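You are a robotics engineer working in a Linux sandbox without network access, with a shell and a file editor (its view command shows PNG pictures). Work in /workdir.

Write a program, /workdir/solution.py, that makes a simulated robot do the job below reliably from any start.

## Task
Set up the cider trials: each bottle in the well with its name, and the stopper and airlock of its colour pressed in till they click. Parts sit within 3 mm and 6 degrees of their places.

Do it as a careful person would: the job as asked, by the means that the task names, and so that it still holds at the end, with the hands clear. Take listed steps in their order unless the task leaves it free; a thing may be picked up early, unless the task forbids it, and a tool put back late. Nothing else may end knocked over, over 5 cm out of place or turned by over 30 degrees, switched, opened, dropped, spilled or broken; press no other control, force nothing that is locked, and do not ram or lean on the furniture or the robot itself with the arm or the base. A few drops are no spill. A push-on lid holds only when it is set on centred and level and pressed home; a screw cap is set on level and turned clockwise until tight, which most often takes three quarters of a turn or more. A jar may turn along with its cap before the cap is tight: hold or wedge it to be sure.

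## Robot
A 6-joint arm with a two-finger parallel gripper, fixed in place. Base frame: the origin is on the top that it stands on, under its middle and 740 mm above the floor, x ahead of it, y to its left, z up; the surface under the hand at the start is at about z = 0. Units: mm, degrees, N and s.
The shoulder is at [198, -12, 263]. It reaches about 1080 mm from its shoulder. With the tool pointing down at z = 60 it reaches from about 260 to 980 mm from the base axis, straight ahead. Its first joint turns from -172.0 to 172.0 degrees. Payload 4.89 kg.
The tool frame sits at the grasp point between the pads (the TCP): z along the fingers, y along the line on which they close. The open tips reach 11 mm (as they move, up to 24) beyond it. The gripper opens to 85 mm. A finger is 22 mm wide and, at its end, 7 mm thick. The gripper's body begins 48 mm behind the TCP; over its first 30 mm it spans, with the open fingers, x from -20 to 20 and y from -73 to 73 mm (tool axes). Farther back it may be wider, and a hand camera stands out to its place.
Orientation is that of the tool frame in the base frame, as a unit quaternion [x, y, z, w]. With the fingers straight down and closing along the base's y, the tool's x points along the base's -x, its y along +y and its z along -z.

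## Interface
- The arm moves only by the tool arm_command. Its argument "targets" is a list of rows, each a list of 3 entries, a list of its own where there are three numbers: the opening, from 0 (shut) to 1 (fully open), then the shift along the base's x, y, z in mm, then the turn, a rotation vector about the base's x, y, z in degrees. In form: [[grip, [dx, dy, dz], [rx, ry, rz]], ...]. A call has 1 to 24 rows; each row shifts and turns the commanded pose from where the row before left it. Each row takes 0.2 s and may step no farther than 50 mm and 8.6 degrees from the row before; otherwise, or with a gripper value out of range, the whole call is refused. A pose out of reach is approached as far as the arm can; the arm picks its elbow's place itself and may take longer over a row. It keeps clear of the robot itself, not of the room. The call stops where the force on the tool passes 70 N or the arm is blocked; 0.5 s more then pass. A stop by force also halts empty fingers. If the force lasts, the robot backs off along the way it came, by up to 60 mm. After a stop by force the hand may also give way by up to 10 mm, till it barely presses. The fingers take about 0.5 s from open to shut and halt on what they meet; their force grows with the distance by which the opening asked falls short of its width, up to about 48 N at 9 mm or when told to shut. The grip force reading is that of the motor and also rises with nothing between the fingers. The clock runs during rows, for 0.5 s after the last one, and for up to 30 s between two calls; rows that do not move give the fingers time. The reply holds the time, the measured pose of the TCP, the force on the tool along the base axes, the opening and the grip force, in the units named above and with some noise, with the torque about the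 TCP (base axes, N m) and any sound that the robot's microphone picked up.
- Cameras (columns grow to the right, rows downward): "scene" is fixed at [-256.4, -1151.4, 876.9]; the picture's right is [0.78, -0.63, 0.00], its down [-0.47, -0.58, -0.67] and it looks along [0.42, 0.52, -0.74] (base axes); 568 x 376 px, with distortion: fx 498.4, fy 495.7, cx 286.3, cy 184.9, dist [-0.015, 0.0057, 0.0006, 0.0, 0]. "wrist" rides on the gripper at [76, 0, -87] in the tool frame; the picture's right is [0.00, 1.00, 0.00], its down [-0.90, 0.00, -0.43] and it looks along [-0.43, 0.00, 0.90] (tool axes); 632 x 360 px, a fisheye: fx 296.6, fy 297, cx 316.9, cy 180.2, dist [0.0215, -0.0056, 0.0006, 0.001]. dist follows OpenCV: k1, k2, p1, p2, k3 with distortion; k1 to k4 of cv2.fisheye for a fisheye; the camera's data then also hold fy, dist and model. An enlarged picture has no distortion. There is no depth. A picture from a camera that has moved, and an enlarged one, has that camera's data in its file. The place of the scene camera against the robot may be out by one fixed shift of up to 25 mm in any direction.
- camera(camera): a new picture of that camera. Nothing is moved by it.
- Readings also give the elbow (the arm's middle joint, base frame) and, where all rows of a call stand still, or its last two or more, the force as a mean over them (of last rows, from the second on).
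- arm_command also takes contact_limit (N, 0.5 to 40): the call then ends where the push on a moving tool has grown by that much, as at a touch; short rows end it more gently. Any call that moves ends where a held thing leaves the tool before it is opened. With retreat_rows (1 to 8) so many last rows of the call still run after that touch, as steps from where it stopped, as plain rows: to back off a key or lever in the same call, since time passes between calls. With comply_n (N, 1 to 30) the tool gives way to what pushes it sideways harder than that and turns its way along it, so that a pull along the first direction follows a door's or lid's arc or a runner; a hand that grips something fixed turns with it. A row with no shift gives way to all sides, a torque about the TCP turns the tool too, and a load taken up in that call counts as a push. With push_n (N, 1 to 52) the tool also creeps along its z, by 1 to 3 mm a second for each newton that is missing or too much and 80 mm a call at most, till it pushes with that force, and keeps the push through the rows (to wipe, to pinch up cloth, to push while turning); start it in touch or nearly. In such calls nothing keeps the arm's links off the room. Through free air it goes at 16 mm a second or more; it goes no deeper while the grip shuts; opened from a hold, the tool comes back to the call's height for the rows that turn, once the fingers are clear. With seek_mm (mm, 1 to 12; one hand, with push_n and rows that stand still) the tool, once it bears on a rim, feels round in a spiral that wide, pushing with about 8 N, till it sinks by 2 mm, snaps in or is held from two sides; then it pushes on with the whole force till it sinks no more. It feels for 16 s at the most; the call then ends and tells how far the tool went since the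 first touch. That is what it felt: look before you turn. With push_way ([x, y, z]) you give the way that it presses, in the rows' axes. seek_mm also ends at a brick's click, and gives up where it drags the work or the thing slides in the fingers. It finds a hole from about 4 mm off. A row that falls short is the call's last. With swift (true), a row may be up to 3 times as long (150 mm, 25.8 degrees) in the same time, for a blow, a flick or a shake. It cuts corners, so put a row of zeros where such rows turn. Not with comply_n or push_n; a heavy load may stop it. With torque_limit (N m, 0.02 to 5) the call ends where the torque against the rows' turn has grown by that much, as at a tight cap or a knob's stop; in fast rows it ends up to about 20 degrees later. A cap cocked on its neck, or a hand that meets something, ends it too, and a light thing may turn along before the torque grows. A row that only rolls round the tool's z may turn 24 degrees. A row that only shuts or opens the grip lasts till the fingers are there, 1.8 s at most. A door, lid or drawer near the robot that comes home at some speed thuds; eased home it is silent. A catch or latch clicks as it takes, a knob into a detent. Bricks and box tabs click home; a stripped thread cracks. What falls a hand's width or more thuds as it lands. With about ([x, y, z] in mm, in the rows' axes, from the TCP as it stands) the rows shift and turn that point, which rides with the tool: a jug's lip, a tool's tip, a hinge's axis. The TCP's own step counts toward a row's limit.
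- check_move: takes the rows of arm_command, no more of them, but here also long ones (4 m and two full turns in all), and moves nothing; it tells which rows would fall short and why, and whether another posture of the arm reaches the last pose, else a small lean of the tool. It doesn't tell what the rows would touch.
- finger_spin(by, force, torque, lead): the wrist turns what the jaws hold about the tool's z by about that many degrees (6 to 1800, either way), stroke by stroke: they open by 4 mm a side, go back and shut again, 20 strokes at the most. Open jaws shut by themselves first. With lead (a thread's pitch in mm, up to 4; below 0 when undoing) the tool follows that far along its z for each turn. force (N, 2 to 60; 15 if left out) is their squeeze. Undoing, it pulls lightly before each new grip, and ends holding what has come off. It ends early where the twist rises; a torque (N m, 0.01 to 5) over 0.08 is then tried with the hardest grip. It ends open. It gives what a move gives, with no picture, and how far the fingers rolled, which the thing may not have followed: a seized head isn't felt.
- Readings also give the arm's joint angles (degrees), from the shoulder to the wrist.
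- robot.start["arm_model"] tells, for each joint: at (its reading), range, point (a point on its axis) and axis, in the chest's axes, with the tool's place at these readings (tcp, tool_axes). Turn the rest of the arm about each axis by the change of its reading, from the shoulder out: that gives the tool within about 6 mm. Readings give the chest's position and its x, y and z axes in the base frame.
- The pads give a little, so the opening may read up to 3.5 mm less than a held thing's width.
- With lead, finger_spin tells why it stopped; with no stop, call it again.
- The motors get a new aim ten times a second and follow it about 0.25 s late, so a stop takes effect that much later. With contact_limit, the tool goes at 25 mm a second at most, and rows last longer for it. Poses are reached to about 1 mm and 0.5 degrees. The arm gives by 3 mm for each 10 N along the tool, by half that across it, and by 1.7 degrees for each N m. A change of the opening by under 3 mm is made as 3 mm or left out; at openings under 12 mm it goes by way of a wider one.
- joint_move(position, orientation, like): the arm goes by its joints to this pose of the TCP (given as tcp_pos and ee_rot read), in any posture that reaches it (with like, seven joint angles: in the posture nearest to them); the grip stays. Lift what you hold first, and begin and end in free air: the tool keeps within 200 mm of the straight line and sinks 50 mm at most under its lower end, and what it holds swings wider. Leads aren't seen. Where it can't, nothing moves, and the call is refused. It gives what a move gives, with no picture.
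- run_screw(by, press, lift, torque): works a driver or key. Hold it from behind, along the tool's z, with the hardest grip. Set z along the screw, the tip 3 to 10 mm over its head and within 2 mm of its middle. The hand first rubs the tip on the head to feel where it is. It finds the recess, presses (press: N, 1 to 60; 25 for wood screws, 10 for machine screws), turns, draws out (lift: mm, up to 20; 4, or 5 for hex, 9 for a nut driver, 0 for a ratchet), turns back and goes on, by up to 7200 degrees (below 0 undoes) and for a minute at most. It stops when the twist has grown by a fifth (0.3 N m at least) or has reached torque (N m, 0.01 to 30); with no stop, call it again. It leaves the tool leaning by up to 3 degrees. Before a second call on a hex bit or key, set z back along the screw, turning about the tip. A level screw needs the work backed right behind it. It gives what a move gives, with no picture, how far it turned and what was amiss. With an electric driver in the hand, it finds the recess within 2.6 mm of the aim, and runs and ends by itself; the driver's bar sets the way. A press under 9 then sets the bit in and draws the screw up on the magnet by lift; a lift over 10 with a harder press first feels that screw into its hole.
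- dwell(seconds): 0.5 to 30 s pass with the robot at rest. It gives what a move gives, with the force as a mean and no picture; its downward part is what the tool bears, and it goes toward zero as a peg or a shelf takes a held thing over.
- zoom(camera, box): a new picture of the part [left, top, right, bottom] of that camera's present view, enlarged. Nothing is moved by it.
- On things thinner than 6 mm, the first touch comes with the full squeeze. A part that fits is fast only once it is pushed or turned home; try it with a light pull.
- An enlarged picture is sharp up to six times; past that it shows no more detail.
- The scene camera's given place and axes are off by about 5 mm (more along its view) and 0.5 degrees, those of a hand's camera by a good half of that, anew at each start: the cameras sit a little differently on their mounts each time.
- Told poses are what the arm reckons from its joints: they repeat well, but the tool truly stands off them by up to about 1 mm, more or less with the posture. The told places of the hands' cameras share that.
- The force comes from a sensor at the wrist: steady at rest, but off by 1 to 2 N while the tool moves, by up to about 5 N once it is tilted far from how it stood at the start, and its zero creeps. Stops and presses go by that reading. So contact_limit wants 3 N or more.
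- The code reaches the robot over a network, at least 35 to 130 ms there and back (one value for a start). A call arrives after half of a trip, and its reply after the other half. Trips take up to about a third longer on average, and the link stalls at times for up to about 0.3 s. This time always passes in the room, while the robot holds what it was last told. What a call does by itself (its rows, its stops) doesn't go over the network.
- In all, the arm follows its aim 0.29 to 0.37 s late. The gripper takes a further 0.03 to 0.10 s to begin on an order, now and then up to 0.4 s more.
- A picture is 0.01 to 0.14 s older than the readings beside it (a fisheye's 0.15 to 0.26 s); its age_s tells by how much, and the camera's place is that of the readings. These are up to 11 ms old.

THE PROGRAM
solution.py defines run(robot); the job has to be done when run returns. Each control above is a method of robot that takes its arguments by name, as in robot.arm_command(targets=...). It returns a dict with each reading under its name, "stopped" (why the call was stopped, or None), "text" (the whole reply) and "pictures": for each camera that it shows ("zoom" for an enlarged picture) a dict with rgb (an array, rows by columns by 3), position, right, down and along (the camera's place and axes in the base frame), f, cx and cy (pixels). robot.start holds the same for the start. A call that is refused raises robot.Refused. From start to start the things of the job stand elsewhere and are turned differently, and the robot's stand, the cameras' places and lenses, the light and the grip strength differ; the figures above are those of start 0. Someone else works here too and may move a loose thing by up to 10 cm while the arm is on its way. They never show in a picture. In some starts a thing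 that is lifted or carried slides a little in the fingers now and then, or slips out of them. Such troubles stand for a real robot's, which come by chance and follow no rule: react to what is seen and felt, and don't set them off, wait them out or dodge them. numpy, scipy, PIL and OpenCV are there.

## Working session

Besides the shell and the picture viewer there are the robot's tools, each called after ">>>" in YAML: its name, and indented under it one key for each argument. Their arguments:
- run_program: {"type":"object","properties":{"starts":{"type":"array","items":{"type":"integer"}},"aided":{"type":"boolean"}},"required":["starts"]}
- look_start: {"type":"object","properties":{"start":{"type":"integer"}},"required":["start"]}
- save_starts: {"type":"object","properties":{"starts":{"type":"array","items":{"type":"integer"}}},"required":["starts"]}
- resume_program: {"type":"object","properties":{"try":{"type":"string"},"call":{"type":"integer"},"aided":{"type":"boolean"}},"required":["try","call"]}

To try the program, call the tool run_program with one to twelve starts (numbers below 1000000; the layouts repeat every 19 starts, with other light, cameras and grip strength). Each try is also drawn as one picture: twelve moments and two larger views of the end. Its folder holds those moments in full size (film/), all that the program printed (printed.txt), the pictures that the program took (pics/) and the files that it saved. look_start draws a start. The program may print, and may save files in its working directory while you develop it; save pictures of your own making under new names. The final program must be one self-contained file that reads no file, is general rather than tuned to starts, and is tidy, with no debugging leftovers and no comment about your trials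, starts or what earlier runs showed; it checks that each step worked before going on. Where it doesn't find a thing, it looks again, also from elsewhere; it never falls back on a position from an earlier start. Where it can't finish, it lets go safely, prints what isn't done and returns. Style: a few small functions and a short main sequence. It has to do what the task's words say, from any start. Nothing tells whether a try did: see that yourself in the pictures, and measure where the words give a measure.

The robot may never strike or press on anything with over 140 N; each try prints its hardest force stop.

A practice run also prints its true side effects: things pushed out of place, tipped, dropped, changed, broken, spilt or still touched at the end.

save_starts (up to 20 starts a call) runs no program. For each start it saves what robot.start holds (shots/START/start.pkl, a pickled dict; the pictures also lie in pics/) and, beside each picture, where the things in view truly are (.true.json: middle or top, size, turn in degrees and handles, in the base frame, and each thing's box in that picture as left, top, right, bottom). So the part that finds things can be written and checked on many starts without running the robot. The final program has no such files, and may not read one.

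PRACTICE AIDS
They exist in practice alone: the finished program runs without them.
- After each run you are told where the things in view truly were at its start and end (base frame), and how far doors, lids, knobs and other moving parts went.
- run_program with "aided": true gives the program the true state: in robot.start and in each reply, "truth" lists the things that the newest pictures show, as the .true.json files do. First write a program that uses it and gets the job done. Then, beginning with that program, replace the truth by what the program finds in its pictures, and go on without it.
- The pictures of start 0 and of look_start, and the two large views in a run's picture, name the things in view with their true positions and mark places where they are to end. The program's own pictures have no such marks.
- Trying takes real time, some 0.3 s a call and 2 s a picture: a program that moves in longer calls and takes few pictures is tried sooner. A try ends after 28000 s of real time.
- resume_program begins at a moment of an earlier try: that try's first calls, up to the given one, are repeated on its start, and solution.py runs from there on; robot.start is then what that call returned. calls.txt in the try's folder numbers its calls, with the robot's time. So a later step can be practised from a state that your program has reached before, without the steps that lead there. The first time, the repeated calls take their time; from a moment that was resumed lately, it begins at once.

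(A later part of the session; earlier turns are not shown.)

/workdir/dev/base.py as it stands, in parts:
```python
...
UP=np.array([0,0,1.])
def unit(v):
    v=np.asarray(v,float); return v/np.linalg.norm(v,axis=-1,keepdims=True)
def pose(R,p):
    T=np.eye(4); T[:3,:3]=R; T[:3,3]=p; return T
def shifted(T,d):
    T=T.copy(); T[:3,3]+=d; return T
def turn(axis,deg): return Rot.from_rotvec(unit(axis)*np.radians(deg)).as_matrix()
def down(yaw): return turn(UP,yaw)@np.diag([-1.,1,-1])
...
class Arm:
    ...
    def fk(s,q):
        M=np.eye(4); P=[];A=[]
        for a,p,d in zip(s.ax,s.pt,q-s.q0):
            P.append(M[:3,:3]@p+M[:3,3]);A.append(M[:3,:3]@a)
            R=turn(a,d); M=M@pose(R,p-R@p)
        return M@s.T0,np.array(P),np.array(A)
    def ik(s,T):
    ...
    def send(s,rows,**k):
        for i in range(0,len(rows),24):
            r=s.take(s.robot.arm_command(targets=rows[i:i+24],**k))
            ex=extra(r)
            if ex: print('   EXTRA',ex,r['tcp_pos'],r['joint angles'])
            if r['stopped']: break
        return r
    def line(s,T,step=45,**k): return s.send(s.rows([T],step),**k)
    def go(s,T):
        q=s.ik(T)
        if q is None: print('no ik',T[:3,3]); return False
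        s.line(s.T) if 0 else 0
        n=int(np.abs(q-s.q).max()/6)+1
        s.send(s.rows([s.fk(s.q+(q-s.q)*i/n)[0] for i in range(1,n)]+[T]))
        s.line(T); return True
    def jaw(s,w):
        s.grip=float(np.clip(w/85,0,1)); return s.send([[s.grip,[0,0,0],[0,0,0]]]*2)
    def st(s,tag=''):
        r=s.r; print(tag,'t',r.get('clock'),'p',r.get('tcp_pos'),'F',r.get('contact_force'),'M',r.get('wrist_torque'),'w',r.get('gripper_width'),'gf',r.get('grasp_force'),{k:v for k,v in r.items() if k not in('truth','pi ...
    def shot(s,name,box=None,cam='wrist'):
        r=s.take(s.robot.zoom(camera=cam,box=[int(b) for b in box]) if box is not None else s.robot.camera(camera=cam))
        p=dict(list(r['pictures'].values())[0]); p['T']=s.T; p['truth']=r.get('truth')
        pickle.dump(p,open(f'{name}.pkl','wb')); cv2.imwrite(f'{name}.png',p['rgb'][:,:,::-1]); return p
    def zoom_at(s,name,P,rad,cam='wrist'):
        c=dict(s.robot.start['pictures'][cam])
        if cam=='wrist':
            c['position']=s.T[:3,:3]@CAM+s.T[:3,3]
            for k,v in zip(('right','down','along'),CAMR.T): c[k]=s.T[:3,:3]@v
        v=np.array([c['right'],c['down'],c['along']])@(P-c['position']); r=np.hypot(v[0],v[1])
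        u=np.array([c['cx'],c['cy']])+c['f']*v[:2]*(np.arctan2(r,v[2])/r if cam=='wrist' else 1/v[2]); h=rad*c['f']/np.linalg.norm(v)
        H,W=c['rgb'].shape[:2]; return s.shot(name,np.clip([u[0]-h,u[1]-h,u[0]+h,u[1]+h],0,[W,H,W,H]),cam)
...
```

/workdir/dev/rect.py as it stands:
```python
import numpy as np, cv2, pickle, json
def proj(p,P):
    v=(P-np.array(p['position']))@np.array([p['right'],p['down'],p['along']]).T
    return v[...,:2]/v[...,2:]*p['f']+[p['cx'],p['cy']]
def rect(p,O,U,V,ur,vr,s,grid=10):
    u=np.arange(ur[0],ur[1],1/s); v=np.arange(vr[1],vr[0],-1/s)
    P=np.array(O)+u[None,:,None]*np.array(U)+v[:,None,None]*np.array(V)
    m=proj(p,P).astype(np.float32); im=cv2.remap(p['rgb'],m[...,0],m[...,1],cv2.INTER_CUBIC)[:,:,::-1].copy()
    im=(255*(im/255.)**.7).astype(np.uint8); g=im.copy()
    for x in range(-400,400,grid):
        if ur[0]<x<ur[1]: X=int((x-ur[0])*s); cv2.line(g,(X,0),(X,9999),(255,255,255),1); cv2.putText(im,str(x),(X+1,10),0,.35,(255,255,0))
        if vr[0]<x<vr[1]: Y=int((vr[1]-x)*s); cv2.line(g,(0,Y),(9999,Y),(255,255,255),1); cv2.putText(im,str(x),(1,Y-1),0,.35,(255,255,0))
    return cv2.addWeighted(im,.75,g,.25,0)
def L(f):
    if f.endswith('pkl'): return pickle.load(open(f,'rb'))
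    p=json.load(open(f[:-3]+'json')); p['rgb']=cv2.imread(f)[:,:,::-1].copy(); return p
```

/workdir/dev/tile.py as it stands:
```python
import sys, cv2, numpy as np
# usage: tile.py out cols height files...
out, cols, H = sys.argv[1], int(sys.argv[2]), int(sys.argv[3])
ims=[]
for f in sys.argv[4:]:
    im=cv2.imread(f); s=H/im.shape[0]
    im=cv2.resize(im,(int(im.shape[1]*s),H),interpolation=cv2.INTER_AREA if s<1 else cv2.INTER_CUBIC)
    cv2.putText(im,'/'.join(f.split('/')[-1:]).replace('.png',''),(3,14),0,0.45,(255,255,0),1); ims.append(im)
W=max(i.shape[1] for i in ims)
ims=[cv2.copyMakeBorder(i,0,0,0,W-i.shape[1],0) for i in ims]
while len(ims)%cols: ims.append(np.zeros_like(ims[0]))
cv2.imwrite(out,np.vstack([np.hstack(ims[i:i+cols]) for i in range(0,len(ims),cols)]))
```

```bash
cd /workdir; cut -c1-230 runs/006*/printed.txt | head -45
```

```text
pre t 5.0 p [137.8, -613.2, 134.9] F [-0.3, -0.2, 0.5] M [0.03, -0.03, 0.01] w 55.2 gf 0.1 {}
grip t 6.3 p [137.8, -612.8, 134.8] F [0.3, 0.2, 0.3] M [-0.03, 0.04, 0.0] w 28.3 gf 50.1 {'mean force': [0.1, 0.37, 0.93]}
lift t 8.6 p [137.8, -613.1, 205.0] F [0.0, 0.2, -4.4] M [-0.04, 0.0, -0.01] w 28.3 gf 51.0 {'mean force': [-0.18, 0.1, -4.03]}
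   TRUTH perry bottle [138.0, -613.0, 138.0] 0 138.0
   EXTRA {'stopped': "stopped in row 2: the force on the tool changed by as much as was asked; the commanded pose now lies on the row's line, as far along as the tool got", 'stopped in row 2': "the force on the tool changed by as 
down t 13.3 p [253.7, -591.6, 142.8] F [0.6, 0.5, -2.1] M [0.0, -0.02, 0.0] w 28.3 gf 51.0 {'stopped': "stopped in row 2: the force on the tool changed by as much as was asked; the commanded pose now lies on the row's line, as far
   TRUTH perry bottle [254.0, -591.0, 76.0] 0 137.0
   TRUTH perry bottle [254.0, -591.0, 76.0] 0 137.0
pre t 23.2 p [376.0, -685.7, 36.8] F [-0.2, 0.3, 0.3] M [-0.05, -0.02, 0.0] w 49.6 gf 0.0 {}
grip t 25.3 p [375.5, -685.6, 37.4] F [0.3, 0.1, 0.2] M [-0.01, 0.03, 0.0] w 18.4 gf 48.5 {'mean force': [-0.1, 0.03, 0.59]}
   TRUTH green stopper [376.0, -687.0, 212.0] 0 81.0
p0 t 33.1 p [253.5, -590.6, 186.5] F [0.7, 0.4, 0.5] M [-0.07, 0.12, 0.01] w 28.3 gf 51.2 {}
p1 t 34.1 p [253.7, -590.9, 184.4] F [0.5, 0.1, 0.4] M [-0.04, 0.08, 0.01] w 28.3 gf 50.7 {}
p2 t 35.1 p [253.7, -590.8, 182.8] F [0.1, 0.0, 0.4] M [-0.03, 0.01, 0.01] w 28.3 gf 50.7 {}
p3 t 36.1 p [253.7, -590.8, 180.6] F [0.2, -0.1, 0.1] M [0.0, 0.04, 0.01] w 28.3 gf 51.6 {}
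p4 t 37.0 p [254.0, -590.7, 178.5] F [0.2, -0.1, 0.2] M [0.01, 0.02, 0.01] w 28.3 gf 50.8 {}
p5 t 38.0 p [253.9, -590.7, 176.7] F [0.1, 0.1, 0.5] M [-0.02, 0.02, 0.01] w 28.3 gf 50.8 {}
p6 t 39.0 p [254.0, -590.6, 174.7] F [0.5, 0.5, 1.3] M [0.04, 0.03, 0.01] w 28.3 gf 51.0 {}
p7 t 39.9 p [253.9, -590.5, 172.6] F [0.6, 0.7, 1.0] M [0.0, 0.04, 0.0] w 28.3 gf 50.9 {}
p8 t 40.9 p [254.2, -590.3, 170.9] F [0.6, 1.0, 1.0] M [-0.02, 0.05, 0.0] w 28.3 gf 50.7 {}
p9 t 41.8 p [254.1, -590.3, 168.4] F [0.2, 0.8, 0.6] M [-0.01, -0.01, 0.01] w 28.3 gf 50.6 {}
p10 t 42.8 p [253.8, -590.7, 167.3] F [0.9, 1.2, 2.3] M [-0.02, 0.02, 0.0] w 28.3 gf 50.5 {}
p11 t 43.7 p [254.1, -590.4, 167.1] F [1.1, 1.7, 5.1] M [0.05, 0.05, 0.0] w 28.3 gf 51.3 {}
p12 t 44.7 p [254.2, -590.4, 167.1] F [0.7, 2.9, 10.0] M [0.06, 0.06, -0.01] w 28.3 gf 51.1 {}
p13 t 45.7 p [254.3, -590.5, 167.0] F [0.3, 3.7, 14.6] M [0.13, 0.07, 0.0] w 28.3 gf 51.2 {}
p14 t 46.7 p [254.3, -590.8, 167.0] F [0.2, 4.5, 19.1] M [0.12, 0.08, 0.0] w 28.3 gf 50.7 {}
   EXTRA {'heard': 'snap'} [254.3, -590.7, 165.8] [-84.2, 26.9, 0.0, 100.0, 127.3, 90.1, 6.0]
p15 t 47.6 p [254.3, -590.7, 165.8] F [0.9, 5.7, 21.7] M [0.15, 0.07, -0.03] w 28.3 gf 50.4 {'heard': 'snap'}
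p16 t 48.6 p [254.4, -591.1, 165.8] F [0.2, 6.1, 25.9] M [0.15, 0.07, -0.04] w 28.3 gf 50.9 {}
p17 t 49.5 p [254.3, -591.3, 165.5] F [1.0, 5.9, 28.3] M [0.09, 0.05, -0.04] w 28.3 gf 50.9 {}
p18 t 50.5 p [254.2, -591.2, 165.4] F [1.2, 6.8, 32.2] M [0.12, 0.03, -0.04] w 28.3 gf 50.7 {}
p19 t 51.4 p [254.9, -591.8, 165.4] F [0.6, 8.3, 37.3] M [0.23, 0.11, -0.07] w 28.3 gf 51.6 {}
p20 t 52.4 p [254.9, -591.8, 165.3] F [0.9, 9.4, 41.4] M [0.22, 0.05, -0.06] w 28.3 gf 50.7 {}
p21 t 53.3 p [254.8, -591.8, 165.3] F [0.9, 10.7, 45.9] M [0.25, 0.08, -0.04] w 28.3 gf 50.3 {}
   TRUTH green stopper [255.0, -593.0, 142.0] 1 84.0
   TRUTH green stopper [255.0, -591.0, 142.0] 0 84.0
G [ 140.49 -769.51   27.31] [ -84.12   60.14   87.03  179.41  123.27 -138.98]
   EXTRA {'the forearm leant on something, up to 34 N': '', 'hardest press of base, trunk or arm so far': '34 N'} [162.1, -752.2, 60.9] [-82.1, 55.5, 0.0, 90.6, 177.6, 124.3, -137.1]
   EXTRA {'stopped': 'stopped in row 1: the arm was blocked (forearm on something outside); the commanded pose is now the measured one', 'the forearm leant on something, up to 78 N': '', 'hardest press of base, trunk or arm so far
pre t 68.6 p [161.2, -755.9, 63.1] F [1.2, -0.3, 4.1] M [0.34, -0.16, -0.08] w 49.9 gf 0.0 {'stopped': 'stopped in row 1: the arm was blocked (forearm on something outside); the commanded pose is now the measured one', 'the forear
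   EXTRA {'the forearm leant on something, up to 16 N': '', 'hardest press of base, trunk or arm so far': '65 N', 'stops so far': 1} [161.2, -756.3, 63.7] [-82.2, 55.6, 0.0, 90.1, 177.9, 124.2, -137.6]
grip t 70.1 p [161.2, -756.3, 63.7] F [1.3, -0.6, 3.9] M [0.36, -0.15, -0.1] w 0.0 gf 40.8 {'mean force': [1.34, -0.63, 4.04], 'the forearm leant on something, up to 16 N': '', 'hardest press of base, trunk or arm so far': '65 N',
   EXTRA {'the forearm leant on something, up to 15 N': '', 'hardest press of base, trunk or arm so far': '65 N', 'stops so far': 1} [140.6, -768.6, 265.6] [-84.2, 36.9, 0.0, 86.9, 155.7, 123.1, -138.9]
   TRUTH green airlock [124.0, -786.0, 16.0] 89 -135.0
0 [-68.44  35.24  81.77  96.84 131.12 119.2 ] [-0.71 -0.   -0.71]
```

```bash
cd /workdir; sed -n 52,62p runs/006*/calls.txt | cut -c1-100; python3 - <<'E'
s=open('dev/base.py').read()
s=s.replace("if ex: print('   EXTRA',ex,r['tcp_pos'],r['joint angles'])","if ex and not (set(ex)<={'heard'}): print('   EXTRA',str(ex)[:260])")
i=s.index("    def st(s"); j=s.index("    def shot")
s=s[:i]+"""    def st(s,tag=''):
        r=s.r; print(tag,r.get('tcp_pos'),'F',r.get('contact_force'),'w',r.get('gripper_width'),r.get('grasp_force'),r.get('heard',''))
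"""+s[j:]
open('dev/base.py','w').write(s)
E
cat > dev/e3.py <<'E'
def run(robot):
    a=Arm(robot); a.shot('x',cam='scene')
    C=lambda n: np.array(a.truth[n]['centre'])
    def tr(n): a.shot('x',cam='scene'); t=a.truth[n]; print('   TRUTH',n,t['centre'],t['tilt'],t['yaw'])
    a.line(shifted(a.T,[0,0,50]))
    for yaw,ws in ((42,(85,56,42,28,0)),(-48,(42,))):
        P=pose(down(yaw),[200,-700,250]); a.go(P)
        for w in ws:
            a.jaw(w); a.st(f'jaw{w}'); a.zoom_at(f'g{yaw}_{w}',P[:3,3]+[0,0,60],125,'scene')
    a.jaw(48); a.st('48')
    s=np.array([254.7,-590.5,142]); top=155
    c=C('green airlock'); u=unit([1,1,0]); th=np.radians(18)
    z=-u*np.sin(th)-UP*np.cos(th); x=-u*np.cos(th)+UP*np.sin(th); R=np.c_[x,np.cross(z,x),z]
    G=pose(R,c+10*u-13*z); print('G',G[:3,3],a.ik(G))
    a.go(shifted(G,[0,0,200])); a.line(shifted(G,-40*z)); a.zoom_at('al_pre',c,60); a.line(G,contact_limit=8); a.st('pre'); a.jaw(0); a.st('grip'); a.jaw(0); a.st('grip')
    a.line(shifted(G,[0,0,240])); a.shot('al_held'); tr('green airlock')
    O=pose(np.c_[np.cross(np.cross(UP,u),u),np.cross(UP,u),u],c)
    H=np.linalg.inv(O)@G
    best=None
    for yaw in range(0,360,15):
        P=pose(turn(UP,yaw),[s[0],s[1],top+42+6])@H; q=a.ik(P)
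        if q is not None: print(yaw,q,P[:3,2])
        if q is not None and (best is None or P[:3,2]@[.7,.7,0]>best[:3,2]@[.7,.7,0]) and q[0]>-108 and 30<q[4]<150: best=P
    P=best; print(P); a.go(shifted(P,[0,0,80])); a.line(P); a.line(P); a.shot('al_over'); a.zoom_at('al_overz',np.array([s[0],s[1],top+40]),60); tr('green airlock')
    for i in range(22):
        r=a.send([[0,[0,0,-2],[0,0,0]]]); a.st(f'p{i}')
        if 'snap' in r['text'] or r['stopped'] or r['contact_force'][2]>50: break
    tr('green airlock'); a.jaw(55); a.line(shifted(a.T,-70*a.T[:3,2])); tr('green airlock'); a.shot('al_in')
E
cat dev/base.py dev/e3.py > solution.py
```

```text
52 55.7 s arm_command
53 57.0 s arm_command
54 57.1 s camera
55 57.2 s camera
56 58.4 s arm_command
57 64.0 s arm_command
58 64.9 s arm_command
59 65.9 s arm_command
60 67.4 s arm_command
61 68.6 s arm_command
62 70.1 s arm_command
```

>>> resume_program:
  try: "runs/006_start1"
  call: 53
  aided: true

```text
start 1: the program crashed; ended at 66 s after 5 calls; force stops 0; side effects: none; picture: runs/007_start1/film.png
truly, at the start (base frame, mm): sweet cider bottle middle [379.0, -359.0, 68.0], turned 102.0 degrees; dry cider bottle middle [426.0, -263.0, 68.0], turned 77.0 degrees; perry bottle middle [138.0, -613.0, 68.0], turned 138.0 degrees; red stopper middle [222.0, -668.0, 13.0], turned -153.0 degrees; red airlock middle [363.0, -436.0, 16.0], turned 116.0 degrees; yellow stopper middle [192.0, -921.0, 13.0], turned 152.0 degrees; yellow airlock middle [135.0, -511.0, 16.0], turned 34.0 degrees; green stopper middle [376.0, -686.0, 13.0], turned 79.0 degrees; green airlock middle [124.0, -786.0, 16.0], turned -135.0 degrees; airlock board middle [235.0, -765.0, 13.0], turned -90.0 degrees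; leaflet middle [528.0, -727.0, 133.0], turned -88.0 degrees
truly, at the end (base frame, mm): sweet cider bottle middle [379.0, -359.0, 68.0], turned 102.0 degrees; dry cider bottle middle [426.0, -263.0, 68.0], turned 77.0 degrees; perry bottle middle [255.0, -591.0, 76.0], turned 137.0 degrees; red stopper middle [222.0, -668.0, 13.0], turned -153.0 degrees; red airlock middle [363.0, -436.0, 16.0], turned 116.0 degrees; yellow stopper middle [192.0, -921.0, 13.0], turned 152.0 degrees; yellow airlock middle [135.0, -511.0, 16.0], turned 34.0 degrees; green stopper middle [255.0, -591.0, 142.0], turned 84.0 degrees; green airlock middle [124.0, -786.0, 16.0], turned -135.0 degrees; airlock board middle [235.0, -765.0, 13.0], turned -90.0 degrees; leaflet middle [528.0, -727.0, 133.0], turned -88.0 degrees
jaw85 [199.6, -699.7, 250.0] F [0.3, 0.1, 0.3] w 85.2 0.1 
Traceback (most recent call last):
  File "solution.py", line 97, in run
    a.jaw(w); a.st(f'jaw{w}'); a.zoom_at(f'g{yaw}_{w}',P[:3,3]+[0,0,60],125,'scene')
                               ~~~~~~~~~^^^^^^^^^^^^^^^^^^^^^^^^^^^^^^^^^^^^^^^^^^^^
  File "solution.py", line 76, in zoom_at
    c=dict(s.robot.start['pictures'][cam])
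           ~~~~~~~~~~~~~~~~~~~~~~~~~^^^^^
KeyError: 'scene'
```

```bash
cd /workdir; ls runs; cut -c1-200 runs/007*/printed.txt | head -40
```

```text
002_start1
003_start1
004_start1
005_start1
006_start1
007_start1
jaw85 [199.6, -699.7, 250.0] F [0.3, 0.1, 0.3] w 85.2 0.1 
Traceback (most recent call last):
  File "solution.py", line 97, in run
    a.jaw(w); a.st(f'jaw{w}'); a.zoom_at(f'g{yaw}_{w}',P[:3,3]+[0,0,60],125,'scene')
                               ~~~~~~~~~^^^^^^^^^^^^^^^^^^^^^^^^^^^^^^^^^^^^^^^^^^^^
  File "solution.py", line 76, in zoom_at
    c=dict(s.robot.start['pictures'][cam])
           ~~~~~~~~~~~~~~~~~~~~~~~~~^^^^^
KeyError: 'scene'
```

```bash
cd /workdir; sed -i "s/c=dict(s.robot.start\['pictures'\]\[cam\])/s.cams=getattr(s,'cams',{}); c=dict(s.cams.get(cam) or s.cams.setdefault(cam,s.shot('x',cam=cam)))/" dev/base.py; cat dev/base.py dev/e3.py > solution.py
```

```text
(no output)
```

>>> resume_program:
  try: "runs/006_start1"
  call: 53
  aided: true

```text
start 1: the program ran to its end; ended at 121 s after 60 calls; force stops 0; side effects: none; picture: runs/008_start1/film.png
truly, at the start (base frame, mm): sweet cider bottle middle [379.0, -359.0, 68.0], turned 102.0 degrees; dry cider bottle middle [426.0, -263.0, 68.0], turned 77.0 degrees; perry bottle middle [138.0, -613.0, 68.0], turned 138.0 degrees; red stopper middle [222.0, -668.0, 13.0], turned -153.0 degrees; red airlock middle [363.0, -436.0, 16.0], turned 116.0 degrees; yellow stopper middle [192.0, -921.0, 13.0], turned 152.0 degrees; yellow airlock middle [135.0, -511.0, 16.0], turned 34.0 degrees; green stopper middle [376.0, -686.0, 13.0], turned 79.0 degrees; green airlock middle [124.0, -786.0, 16.0], turned -135.0 degrees; airlock board middle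 [235.0, -765.0, 13.0], turned -90.0 degrees; leaflet middle [528.0, -727.0, 133.0], turned -88.0 degrees
truly, at the end (base frame, mm): sweet cider bottle middle [379.0, -359.0, 68.0], turned 102.0 degrees; dry cider bottle middle [426.0, -263.0, 68.0], turned 77.0 degrees; perry bottle middle [255.0, -591.0, 76.0], turned 137.0 degrees; red stopper middle [222.0, -668.0, 13.0], turned -153.0 degrees; red airlock middle [363.0, -436.0, 16.0], turned 116.0 degrees; yellow stopper middle [192.0, -921.0, 13.0], turned 152.0 degrees; yellow airlock middle [135.0, -511.0, 16.0], turned 34.0 degrees; green stopper middle [255.0, -591.0, 142.0], turned 84.0 degrees; green airlock middle [255.0, -591.0, 179.0], turned -135.0 degrees; airlock board middle [235.0, -765.0, 13.0], turned -90.0 degrees; leaflet middle [528.0, -727.0, 133.0], turned -88.0 degrees
[ -98.38   53.81   55.45   41.3    55.44 -167.06] [ 0.67  0.67 -0.31]
60 [ -94.36   61.82   39.61   31.25   65.69 -171.56] [ 0.48  0.82 -0.31]
135 [-73.45  73.83  15.51  19.63 116.93 170.5 ] [-0.67  0.67 -0.31]
150 [-69.79  64.08  35.41  32.42 127.49 165.57] [-0.82  0.48 -0.31]
165 [-66.58  55.7   52.41  45.72 138.16 158.72] [-0.92  0.25 -0.31]
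180 [-63.98  47.53  69.41  63.47 148.72 147.67] [-0.95  0.   -0.31]
195 [-62.25  40.13  87.58  93.52 158.06 126.23] [-0.92 -0.25 -0.31]
210 [-61.7   38.88 103.62 147.71 161.92  84.53] [-0.82 -0.48 -0.31]
225 [-62.77  43.11 110.09 196.41 154.92  43.96] [-0.67 -0.67 -0.31]
240 [-66.    43.36 116.37 220.79 140.3   23.04] [-0.48 -0.82 -0.31]
255 [-71.88  42.11 123.5  234.42 121.31  11.4 ] [-0.25 -0.92 -0.31]
270 [-80.4   41.07 129.39 242.23  99.12   2.99] [-0.   -0.95 -0.31]
285 [-90.34  40.5  132.55 244.44  75.43  -4.84] [ 0.25 -0.92 -0.31]
300 [-99.31  40.07 132.43 239.72  52.95 -14.2 ] [ 0.48 -0.82 -0.31]
315 [-105.46   39.04  129.95  225.61   34.16  -28.6 ] [ 0.67 -0.67 -0.31]
330 [-108.47   34.81  127.04  193.47   21.27  -56.55] [ 0.82 -0.48 -0.31]
345 [-108.96   27.68  118.76  134.44   18.42 -102.63] [ 0.92 -0.25 -0.31]
[[  -0.22   -0.71    0.67  245.96]
 [  -0.22    0.71    0.67 -599.24]
 [  -0.95   -0.     -0.31  217.02]
 [   0.      0.      0.      1.  ]]
   TRUTH green airlock [255.0, -590.0, 203.0] 1 -135.0
p0 [245.7, -599.1, 214.8] F [-2.3, 2.8, -5.9] w 31.6 50.1 
p1 [245.8, -599.0, 212.7] F [-2.4, 3.2, -6.0] w 31.6 50.2 
p2 [245.6, -599.3, 211.0] F [-2.3, 3.0, -5.7] w 31.6 50.4 
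p3 [245.6, -599.1, 209.1] F [-2.2, 3.1, -4.9] w 31.6 50.8 
p4 [245.7, -599.6, 208.4] F [-2.2, 2.4, -1.0] w 31.6 50.4 
p5 [245.7, -599.9, 205.2] F [-2.6, 3.0, -5.7] w 31.6 50.0 
p6 [245.7, -599.9, 203.2] F [-1.9, 2.9, -5.5] w 31.6 50.6 
p7 [245.6, -599.9, 201.3] F [-2.1, 3.3, -5.3] w 31.6 51.3 
p8 [245.6, -599.9, 199.2] F [-2.0, 3.0, -5.6] w 31.6 50.4 
p9 [245.9, -599.9, 197.2] F [-2.6, 2.3, -5.4] w 31.6 50.2 
p10 [245.7, -599.8, 194.9] F [-2.3, 2.6, -5.3] w 31.6 50.3 
p11 [245.6, -599.9, 194.4] F [-2.3, 3.3, -0.3] w 31.6 51.1 
p12 [245.4, -600.1, 194.5] F [-1.9, 3.5, 4.5] w 31.6 51.0 
p13 [245.5, -600.1, 194.3] F [-3.3, 2.7, 10.3] w 31.6 50.2 
p14 [245.1, -600.1, 194.1] F [-3.2, 2.4, 16.6] w 31.6 50.8 
p15 [245.2, -600.1, 193.7] F [-3.7, 2.1, 22.4] w 31.6 50.5 
p16 [245.4, -600.1, 193.0] F [-2.4, 3.9, 26.3] w 31.6 50.7 snap
   TRUTH green airlock [254.0, -591.0, 179.0] 1 -135.0
   TRUTH green airlock [255.0, -591.0, 179.0] 0 -135.0
```

```bash
cd /workdir; cut -c1-200 runs/008*/printed.txt | head -14;  cd runs/008*; python3 ../../dev/tile.py ../../dev/t.png 4 376 al_pre.png al_held.png al_over.png al_overz.png al_in.png ../006*/bot_held.png ../006*/st_held.png ../006*/st_overz.png
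```

```text
jaw85 [200.2, -700.1, 249.9] F [0.4, 0.2, 0.4] w 85.2 0.0 
jaw56 [200.2, -700.1, 249.9] F [0.3, 0.2, 0.1] w 55.9 0.1 
jaw42 [200.2, -700.0, 249.8] F [0.1, 0.1, 0.2] w 42.0 0.0 
jaw28 [200.2, -700.0, 249.8] F [0.1, 0.0, 0.0] w 28.1 0.0 
jaw0 [200.2, -700.0, 249.7] F [0.2, 0.2, 0.2] w 0.0 40.4 
jaw42 [199.7, -699.6, 249.4] F [-0.1, -0.4, 0.3] w 42.0 0.1 
48 [199.7, -699.6, 249.4] F [0.1, 0.0, 0.3] w 48.0 0.1 
G [ 133.91 -776.09   28.36] [ -90.57   54.29   80.26  147.61  102.49 -137.  ]
pre [133.9, -775.6, 28.5] F [0.8, -0.1, 2.2] w 48.0 0.1 
grip [133.4, -776.3, 28.8] F [0.6, 0.0, 1.8] w 31.6 50.5 
grip [133.4, -776.3, 28.8] F [1.1, -0.1, 2.1] w 31.6 50.4 
   TRUTH green airlock [124.0, -786.0, 256.0] 89 -139.0
0 [-107.71   30.82  102.25   89.96   25.04 -135.94] [ 0.95  0.   -0.31]
15 [-105.29   38.19   86.13   67.12   34.79 -152.11] [ 0.92  0.25 -0.31]
```

```bash
cd /workdir; cat > dev/m2.py <<'E'
from rect import *
import glob
d=glob.glob('runs/008*')[0]+'/'
ims=[]
for n in ['g42_85','g42_56','g42_42','g42_28','g42_0','g-48_42']:
    p=L(d+n+'.pkl'); T=p['T']; U=T[:3,1] if n[1]=='4' else T[:3,0]
    ims.append(rect(p,T[:3,3],U,[0,0,1],(-110,120) if n[1]=='-' else (-85,85),(-50,170),2.2,10))
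r1=np.hstack(ims[:3]); r2=np.hstack(ims[3:]); r1=cv2.copyMakeBorder(r1,0,0,0,r2.shape[1]-r1.shape[1],0)
cv2.imwrite('dev/t2.png',np.vstack([r1,r2]))
E
python3 dev/m2.py
```

```text
(no output)
```

View /workdir/dev/t.png

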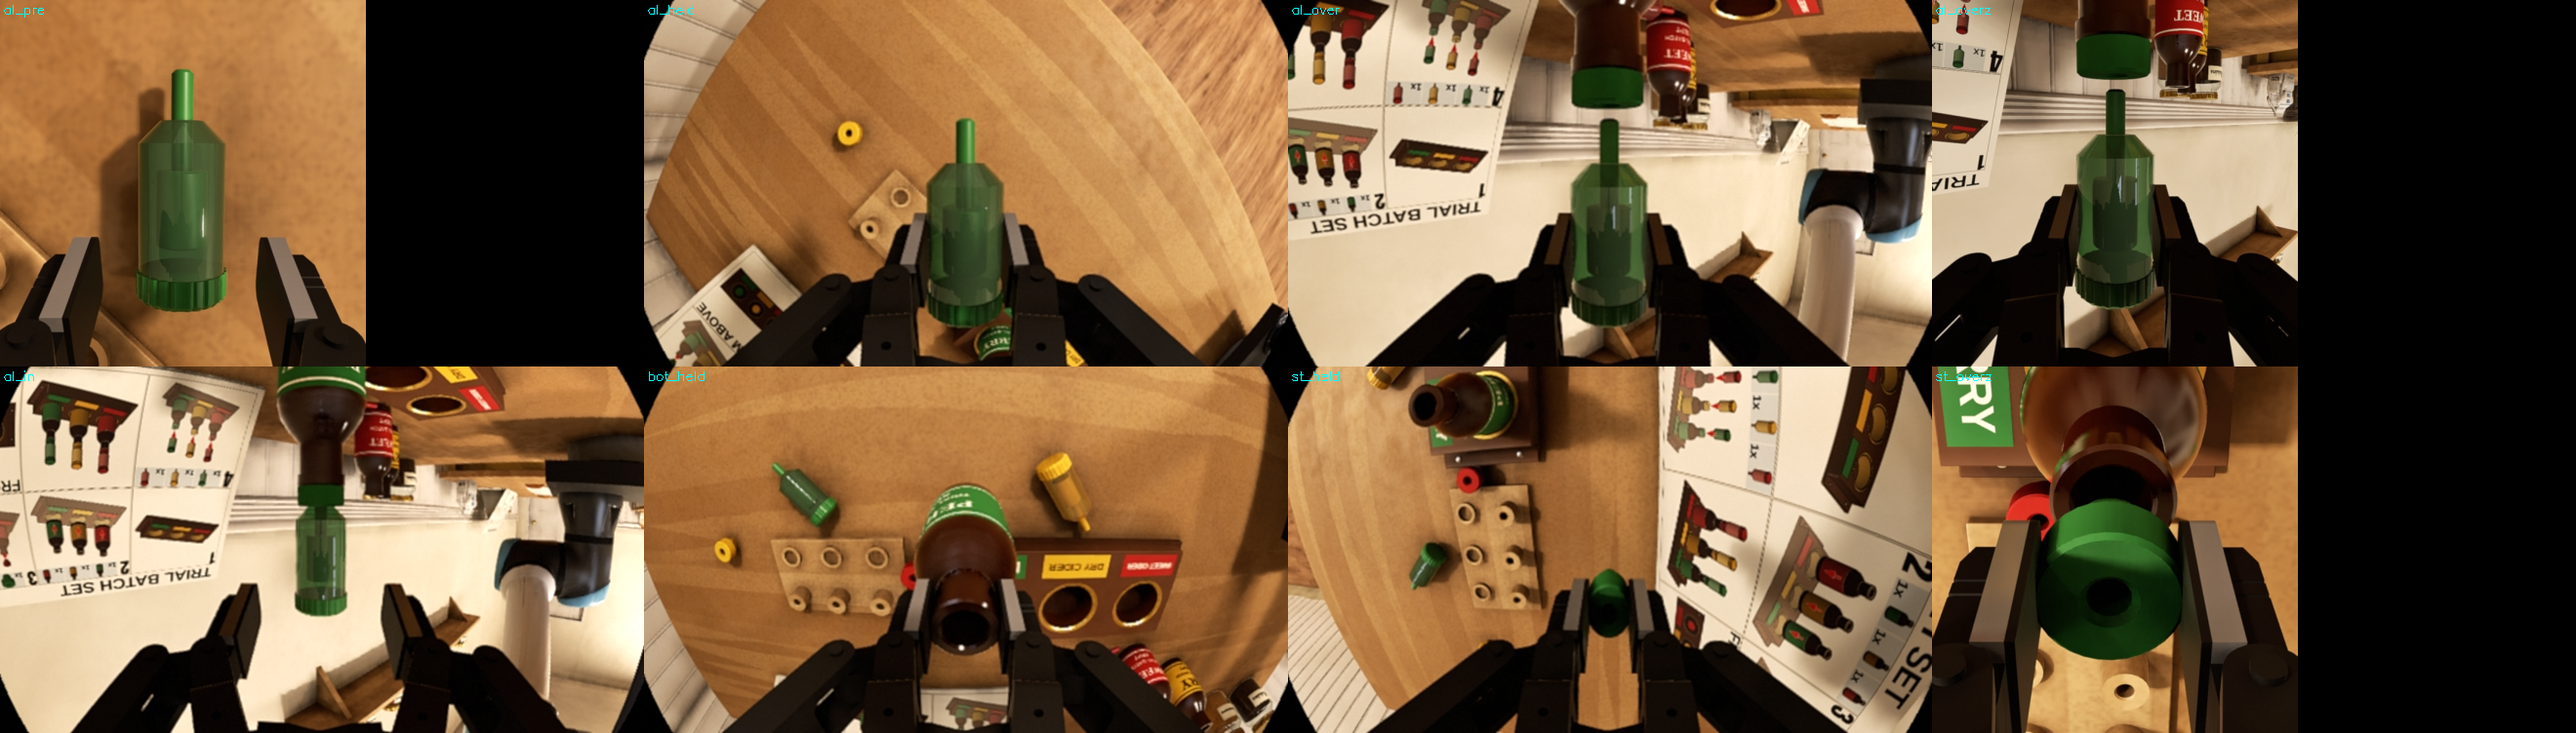

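View /workdir/dev/t2.png

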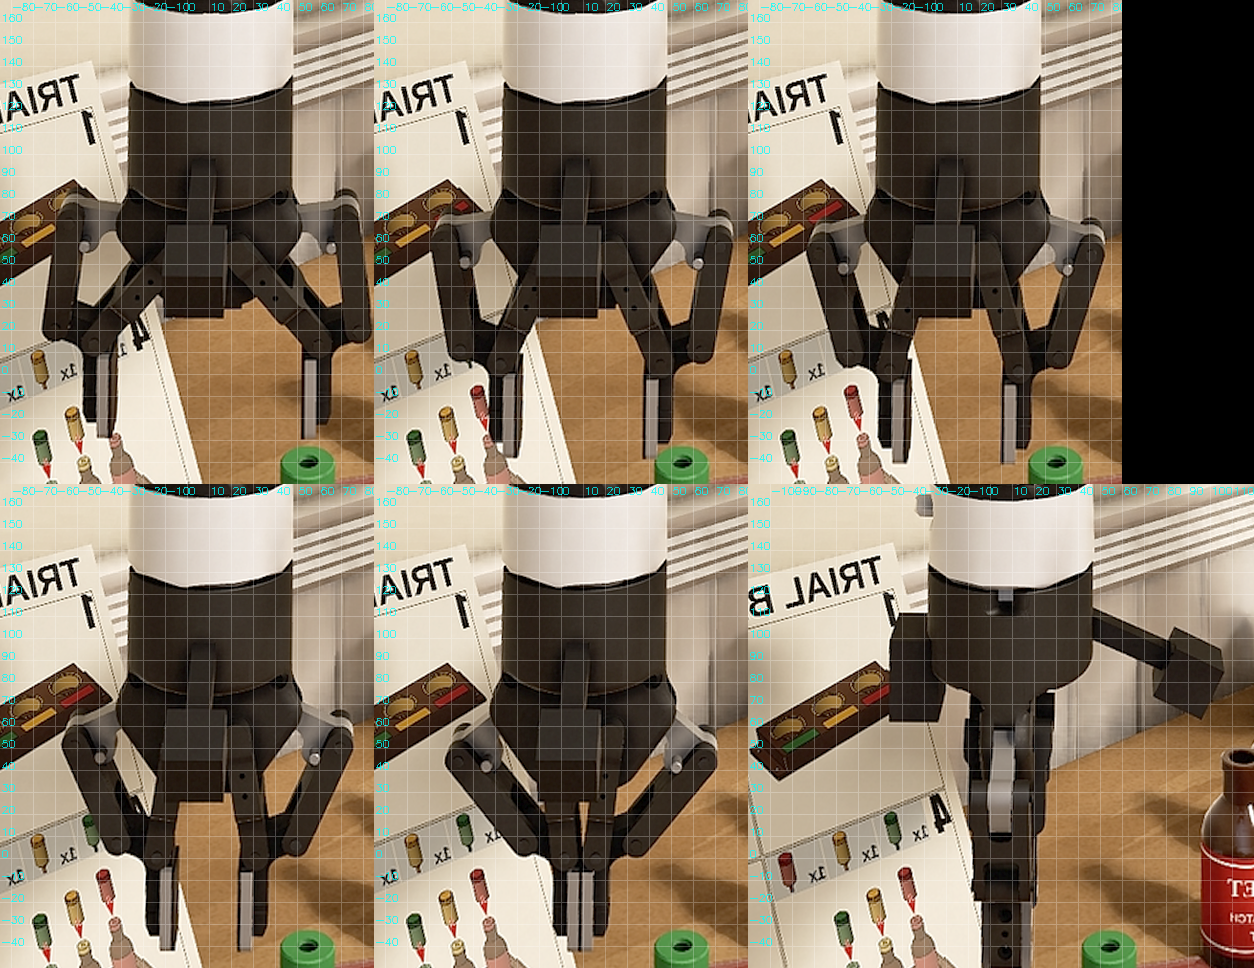

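```bash
cd /workdir; cat > dev/m3.py <<'E'
from rect import *
ims=[]
for s in (2,5,17,10):
    p=L(f'shots/{s}/pics/000_scene.png')
    ims.append(rect(p,[0,0,95],[1,0,0],[0,1,0],(-250,250),(-250,250),.75,50))
cv2.imwrite('dev/t2.png',np.hstack(ims))
E
python3 dev/m3.py
cat > dev/e4.py <<'E'
def run(robot):
    a=Arm(robot)
    for q2 in (-20,-5,10,20,30,40,50,60,70):
        out=[]
        for q1 in range(-100,-150,-3):
            q=np.array([q1,q2,100-q2,100,90,q1]); q0=q.copy(); q0[[0,5]]=-85
            Ts=[a.fk(q0+(q-q0)*t)[0] for t in (0,.33,.66,1)]
            rows=a.rows(Ts,step=5000,rot=400)
            r=robot.check_move(targets=rows)
            if 'would fall short' in r: print(q2,q1,r['text'][:150]); break
        else: print(q2,'free',r['text'])
    for q3 in (150,157,162):
      for q4 in (-40,0,60,160,200,240):
        q=np.array([-70,0 if q4<170 else 40,q3,q4,90,0.]); 
        Ts=[a.fk(a.q+(q-a.q)*t)[0] for t in np.linspace(0,1,12)[1:]]
        print(q,Ts[-1][:3,3],robot.check_move(targets=a.rows(Ts,step=5000,rot=400))['text'][:130])
E
cat dev/base.py dev/e4.py > solution.py
```

```text
(no output)
```

>>> run_program:
  starts: [1]

```text
start 1: the program ran to its end; ended at 10 s after 96 calls; force stops 0; side effects: none; picture: runs/009_start1/film.png
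truly, at the start (base frame, mm): sweet cider bottle middle [379.0, -359.0, 68.0], turned 102.0 degrees; dry cider bottle middle [426.0, -263.0, 68.0], turned 77.0 degrees; perry bottle middle [138.0, -613.0, 68.0], turned 138.0 degrees; red stopper middle [222.0, -668.0, 13.0], turned -153.0 degrees; red airlock middle [363.0, -436.0, 16.0], turned 116.0 degrees; yellow stopper middle [192.0, -921.0, 13.0], turned 152.0 degrees; yellow airlock middle [135.0, -511.0, 16.0], turned 34.0 degrees; green stopper middle [376.0, -686.0, 13.0], turned 79.0 degrees; green airlock middle [124.0, -786.0, 16.0], turned -135.0 degrees; airlock board middle [235.0, -765.0, 13.0], turned -90.0 degrees; leaflet middle [528.0, -727.0, 133.0], turned -88.0 degrees
truly, at the end (base frame, mm): sweet cider bottle middle [379.0, -359.0, 68.0], turned 102.0 degrees; dry cider bottle middle [426.0, -263.0, 68.0], turned 77.0 degrees; perry bottle middle [138.0, -613.0, 68.0], turned 138.0 degrees; red stopper middle [222.0, -668.0, 13.0], turned -153.0 degrees; red airlock middle [363.0, -436.0, 16.0], turned 116.0 degrees; yellow stopper middle [192.0, -921.0, 13.0], turned 152.0 degrees; yellow airlock middle [135.0, -511.0, 16.0], turned 34.0 degrees; green stopper middle [376.0, -686.0, 13.0], turned 79.0 degrees; green airlock middle [124.0, -786.0, 16.0], turned -135.0 degrees; airlock board middle [235.0, -765.0, 13.0], turned -90.0 degrees; leaflet middle [528.0, -727.0, 133.0], turned -88.0 degrees
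1.85  56.89 508.12] would fall short: row 7, 8, 9, 10, 11 (row 7: the arm would meet the robot's body; short by 16.0 mm and 4.0 degrees; no clear post
[-70.   0. 150.  60.  90.   0.] [170.09  89.2  248.39] would fall short: row 9, 10, 11 (row 9: the arm would meet the robot's body; short by 36.0 mm and 7.0 degrees; no clear posture re
[-70.   0. 150. 160.  90.   0.] [ 301.01 -270.44  127.42] every row is in reach
[-70.  40. 150. 200.  90.   0.] [ 304.14 -279.04  -18.59] every row is in reach
[-70.  40. 150. 240.  90.   0.] [ 341.49 -381.65  123.51] every row is in reach
[-70.   0. 157. -40.  90.   0.] [229.73 -74.65 587.93] would fall short: row 6, 7, 8, 9, 10, 11 (row 6: the arm would meet the robot's body; short by 30.0 mm and 8.0 degrees; no clear p
[-70.   0. 157.   0.  90.   0.] [174.38  77.4  510.89] would fall short: row 7, 8, 9, 10, 11 (row 7: the arm would meet the robot's body; short by 58.0 mm and 13.0 degrees; no clear pos
[-70.   0. 157.  60.  90.   0.] [151.88 139.21 257.3 ] would fall short: row 8, 9, 10, 11 (row 8: the arm would meet the robot's body; short by 19.0 mm and 3.0 degrees; no clear posture
[-70.   0. 157. 160.  90.   0.] [ 276.78 -203.89   90.58] every row is in reach
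[-70.  40. 157. 200.  90.   0.] [ 278.64 -209.01  -22.9 ] every row is in reach
[-70.  40. 157. 240.  90.   0.] [ 321.64 -327.13  104.83] every row is in reach
[-70.   0. 162. -40.  90.   0.] [226.58 -66.   577.13] would fall short: row 6, 7, 8, 9, 10, 11 (row 6: the arm would meet the robot's body; short by 55.0 mm and 14.0 degrees; no clear 
[-70.   0. 162.   0.  90.   0.] [169.15  91.78 514.49] would fall short: row 6, 7, 8, 9, 10, 11 (row 6: the arm would meet the robot's body; short by 16.0 mm and 3.0 degrees; no clear p
[-70.   0. 162.  60.  90.   0.] [139.17 174.13 267.6 ] would fall short: row 8, 9, 10, 11 (row 8: the arm would meet the robot's body; short by 51.0 mm and 8.0 degrees; no clear posture
[-70.   0. 162. 160.  90.   0.] [ 258.63 -154.02   69.69] would fall short: row 11 (row 11: the arm would meet the robot's body; short by 19.0 mm and 2.0 degrees; no clear posture reaches 
[-70.  40. 162. 200.  90.   0.] [ 260.42 -158.95  -20.4 ] would fall short: row 11 (row 11: the arm would meet the robot's body; short by 23.0 mm and 3.0 degrees; no clear posture reaches 
[-70.  40. 162. 240.  90.   0.] [ 307.06 -287.08   95.89] would fall short: row 11 (row 11: the arm would meet the robot's body; short by 18.0 mm and 3.0 degrees; no clear posture reaches
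```

View /workdir/dev/t2.png

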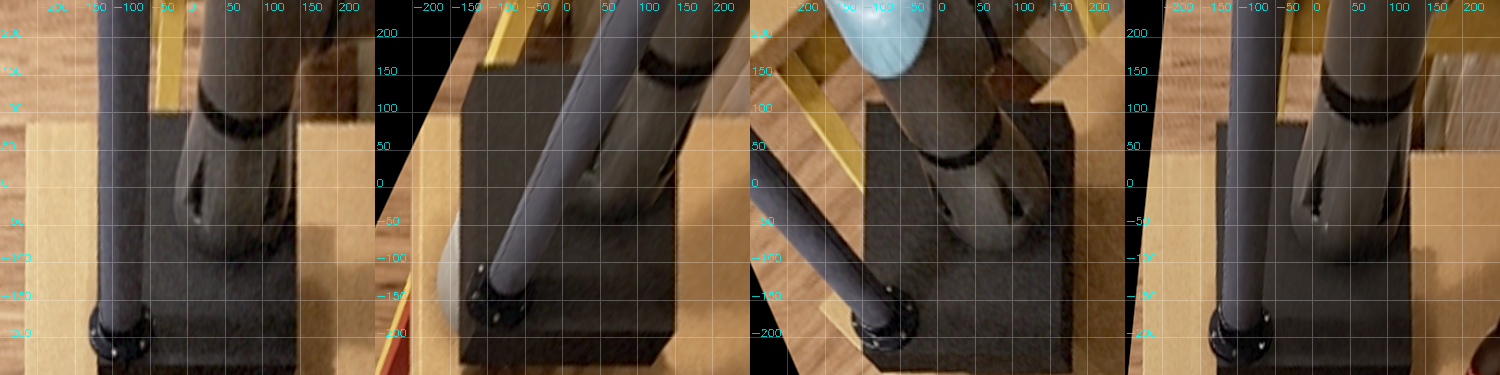

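```bash
cd /workdir; head -9 runs/009*/printed.txt | cut -c1-130
```

```text
-20 -109 would fall short: row 4 (row 4: the arm would meet the robot's body; short by 14.0 mm and 0.0 degrees; no clear posture r
-5 -118 would fall short: row 4 (row 4: the arm would meet the robot's body; short by 27.0 mm and 0.0 degrees; no clear posture re
10 -115 would fall short: row 4 (row 4: the arm would meet the robot's body; short by 7.0 mm and 0.0 degrees; no clear posture rea
20 -109 would fall short: row 4 (row 4: the arm would meet the robot's body; short by 6.0 mm and 0.0 degrees; no clear posture rea
30 -112 would fall short: row 4 (row 4: the arm would meet the robot's body; short by 5.0 mm and 0.0 degrees; no clear posture rea
40 -118 would fall short: row 4 (row 4: the arm would meet the robot's body; short by 36.0 mm and 0.0 degrees; no clear posture re
50 -130 would fall short: row 4 (row 4: the arm would meet the robot's body; short by 47.0 mm and 0.0 degrees; no clear posture re
60 free every row is in reach
70 free every row is in reach
```

```bash
cd /workdir; cat > dev/c1.py <<'E'
import cv2, numpy as np, glob
S=[s for s in range(19) if s!=11]
def lc(im):
    f=im.astype(np.float32)+6; l=np.log(f); return np.dstack([l[...,1]-l[...,0],l[...,2]-l[...,0]])
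def plot(ims):
    H=np.zeros((400,400,3),np.uint8)
    for im in ims:
        im=cv2.GaussianBlur(im,(0,0),.7); c=lc(im).reshape(-1,2); p=im.reshape(-1,3); k=p.max(1)>35
        c=c[k];p=p[k]; o=np.argsort(p.max(1)); c=c[o];p=p[o]
        x=np.clip((c[:,0]+2.4)*100,0,399).astype(int); y=np.clip((c[:,1]+3)*100,0,399).astype(int); H[y,x]=p[:,::-1]
    for t in np.arange(-3,2,.5):
        cv2.line(H,(int((t+2.4)*100),0),(int((t+2.4)*100),399),(70,70,70)); cv2.line(H,(0,int((t+3)*100)),(399,int((t+3)*100)),(70,70,70))
        cv2.putText(H,str(t),(int((t+2.4)*100),10),0,.35,(255,255,255)); cv2.putText(H,str(t),(0,int((t+3)*100)),0,.35,(255,255,255))
    return H
R=lambda f: cv2.imread(f)[:,:,::-1].copy()
out=[plot([R('runs/005_start1/rack0.png')]),plot([R('runs/005_start1/yal_top.png')]),plot([R('shots/13/pics/000_wrist.png')]),plot([R('shots/8/pics/000_wrist.png')])]
cv2.imwrite('dev/t.png',np.hstack(out))
for s in S:
    im=R(f'shots/{s}/pics/000_wrist.png')[:200,100:530]; print(s,np.median(im.reshape(-1,3),0),np.median(lc(im).reshape(-1,2),0).round(2),end=' | ')
E
python3 dev/c1.py
```

```text
0 [141.  92.  44.] [-0.4  -1.02] | 1 [183. 119.  60.] [-0.41 -1.03] | 2 [150. 107.  61.] [-0.32 -0.81] | 3 [192. 138.  82.] [-0.32 -0.8 ] | 4 [144.  98.  58.] [-0.37 -0.84] | 5 [116.  74.  37.] [-0.43 -1.04] | 6 [189. 139.  82.] [-0.29 -0.79] | 7 [130.  89.  51.] [-0.36 -0.86] | 8 [171. 120.  65.] [-0.33 -0.89] | 9 [200. 140.  82.] [-0.34 -0.84] | 10 [143.  95.  52.] [-0.4  -0.97] | 12 [209. 152.  87.] [-0.31 -0.83] | 13 [176. 125.  69.] [-0.32 -0.86] | 14 [147.  98.  52.] [-0.38 -0.96] | 15 [178. 118.  64.] [-0.39 -0.96] | 16 [161. 112.  66.] [-0.35 -0.83] | 17 [154. 101.  54.] [-0.39 -0.96] | 18 [145.  94.  50.] [-0.42 -0.99] | 
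```

View /workdir/dev/t.png

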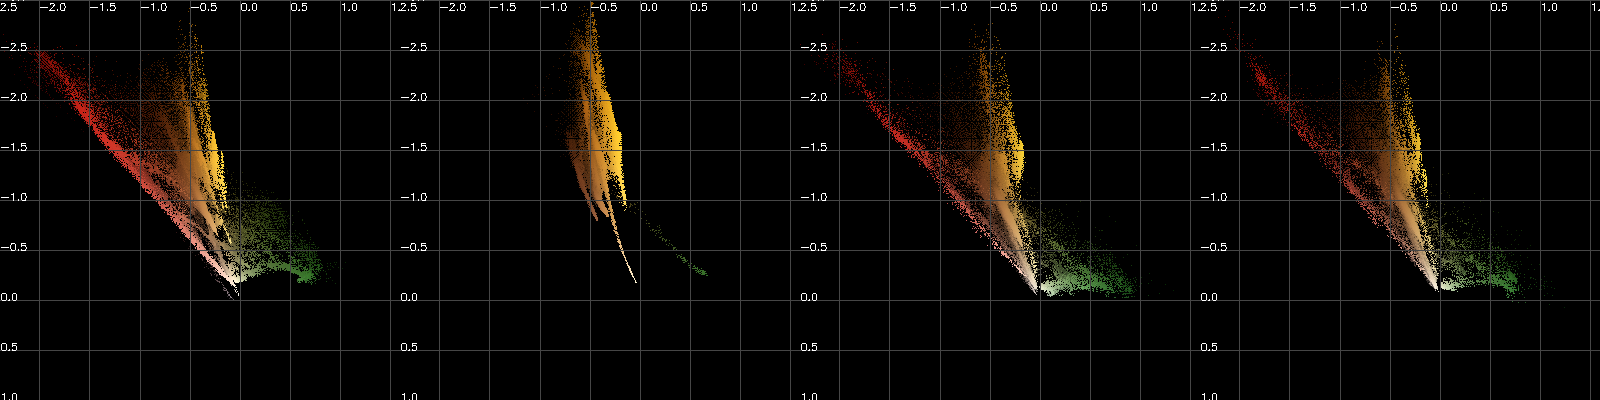

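```bash
cd /workdir; cat > dev/c2.py <<'E'
import cv2, numpy as np, glob
exec(open('dev/c1.py').read().split('R=lambda')[0])
x=np.linspace(0,8,20000); y=(x*(2.51*x+.03)/(x*(2.43*x+.59)+.14))**(1/2.2)*255
LUT=np.interp(np.arange(256),y,x)
def lc(im):
    l=np.log(LUT[im]+.004)/1.5; return np.dstack([l[...,1]-l[...,0],l[...,2]-l[...,0]])
R=lambda f: cv2.imread(f)[:,:,::-1].copy()
F=['runs/005_start1/rack0.png','runs/005_start1/yal_top.png','shots/13/pics/000_wrist.png','shots/8/pics/000_wrist.png']
out=[plot([R(f)]) for f in F]
o2=[]
for f in F:
    c=lc(cv2.GaussianBlur(R(f),(0,0),.7)); s=c[...,0]-.42*c[...,1]
    m=cv2.applyColorMap(np.clip(128+s*400,0,255).astype(np.uint8),cv2.COLORMAP_TURBO)
    if m.shape[0]<400: m=m[:,60:420]
    o2.append(cv2.resize(m,(400,400)))
cv2.imwrite('dev/t.png',np.vstack([np.hstack(out),np.hstack(o2)]))
for s in S:
    im=R(f'shots/{s}/pics/000_wrist.png')[:200,100:530]; print(s,np.median(lc(im).reshape(-1,2),0).round(2),end=' | ')
E
python3 dev/c2.py
```

```text
0 [-0.47 -1.09] | 1 [-0.62 -1.27] | 2 [-0.41 -0.92] | 3 [-0.54 -1.11] | 4 [-0.44 -0.89] | 5 [-0.46 -1.04] | 6 [-0.48 -1.06] | 7 [-0.4  -0.89] | 8 [-0.47 -1.06] | 9 [-0.62 -1.23] | 10 [-0.49 -1.06] | 12 [-0.62 -1.24] | 13 [-0.48 -1.04] | 14 [-0.46 -1.04] | 15 [-0.55 -1.14] | 16 [-0.46 -0.95] | 17 [-0.51 -1.08] | 18 [-0.49 -1.05] | 
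```

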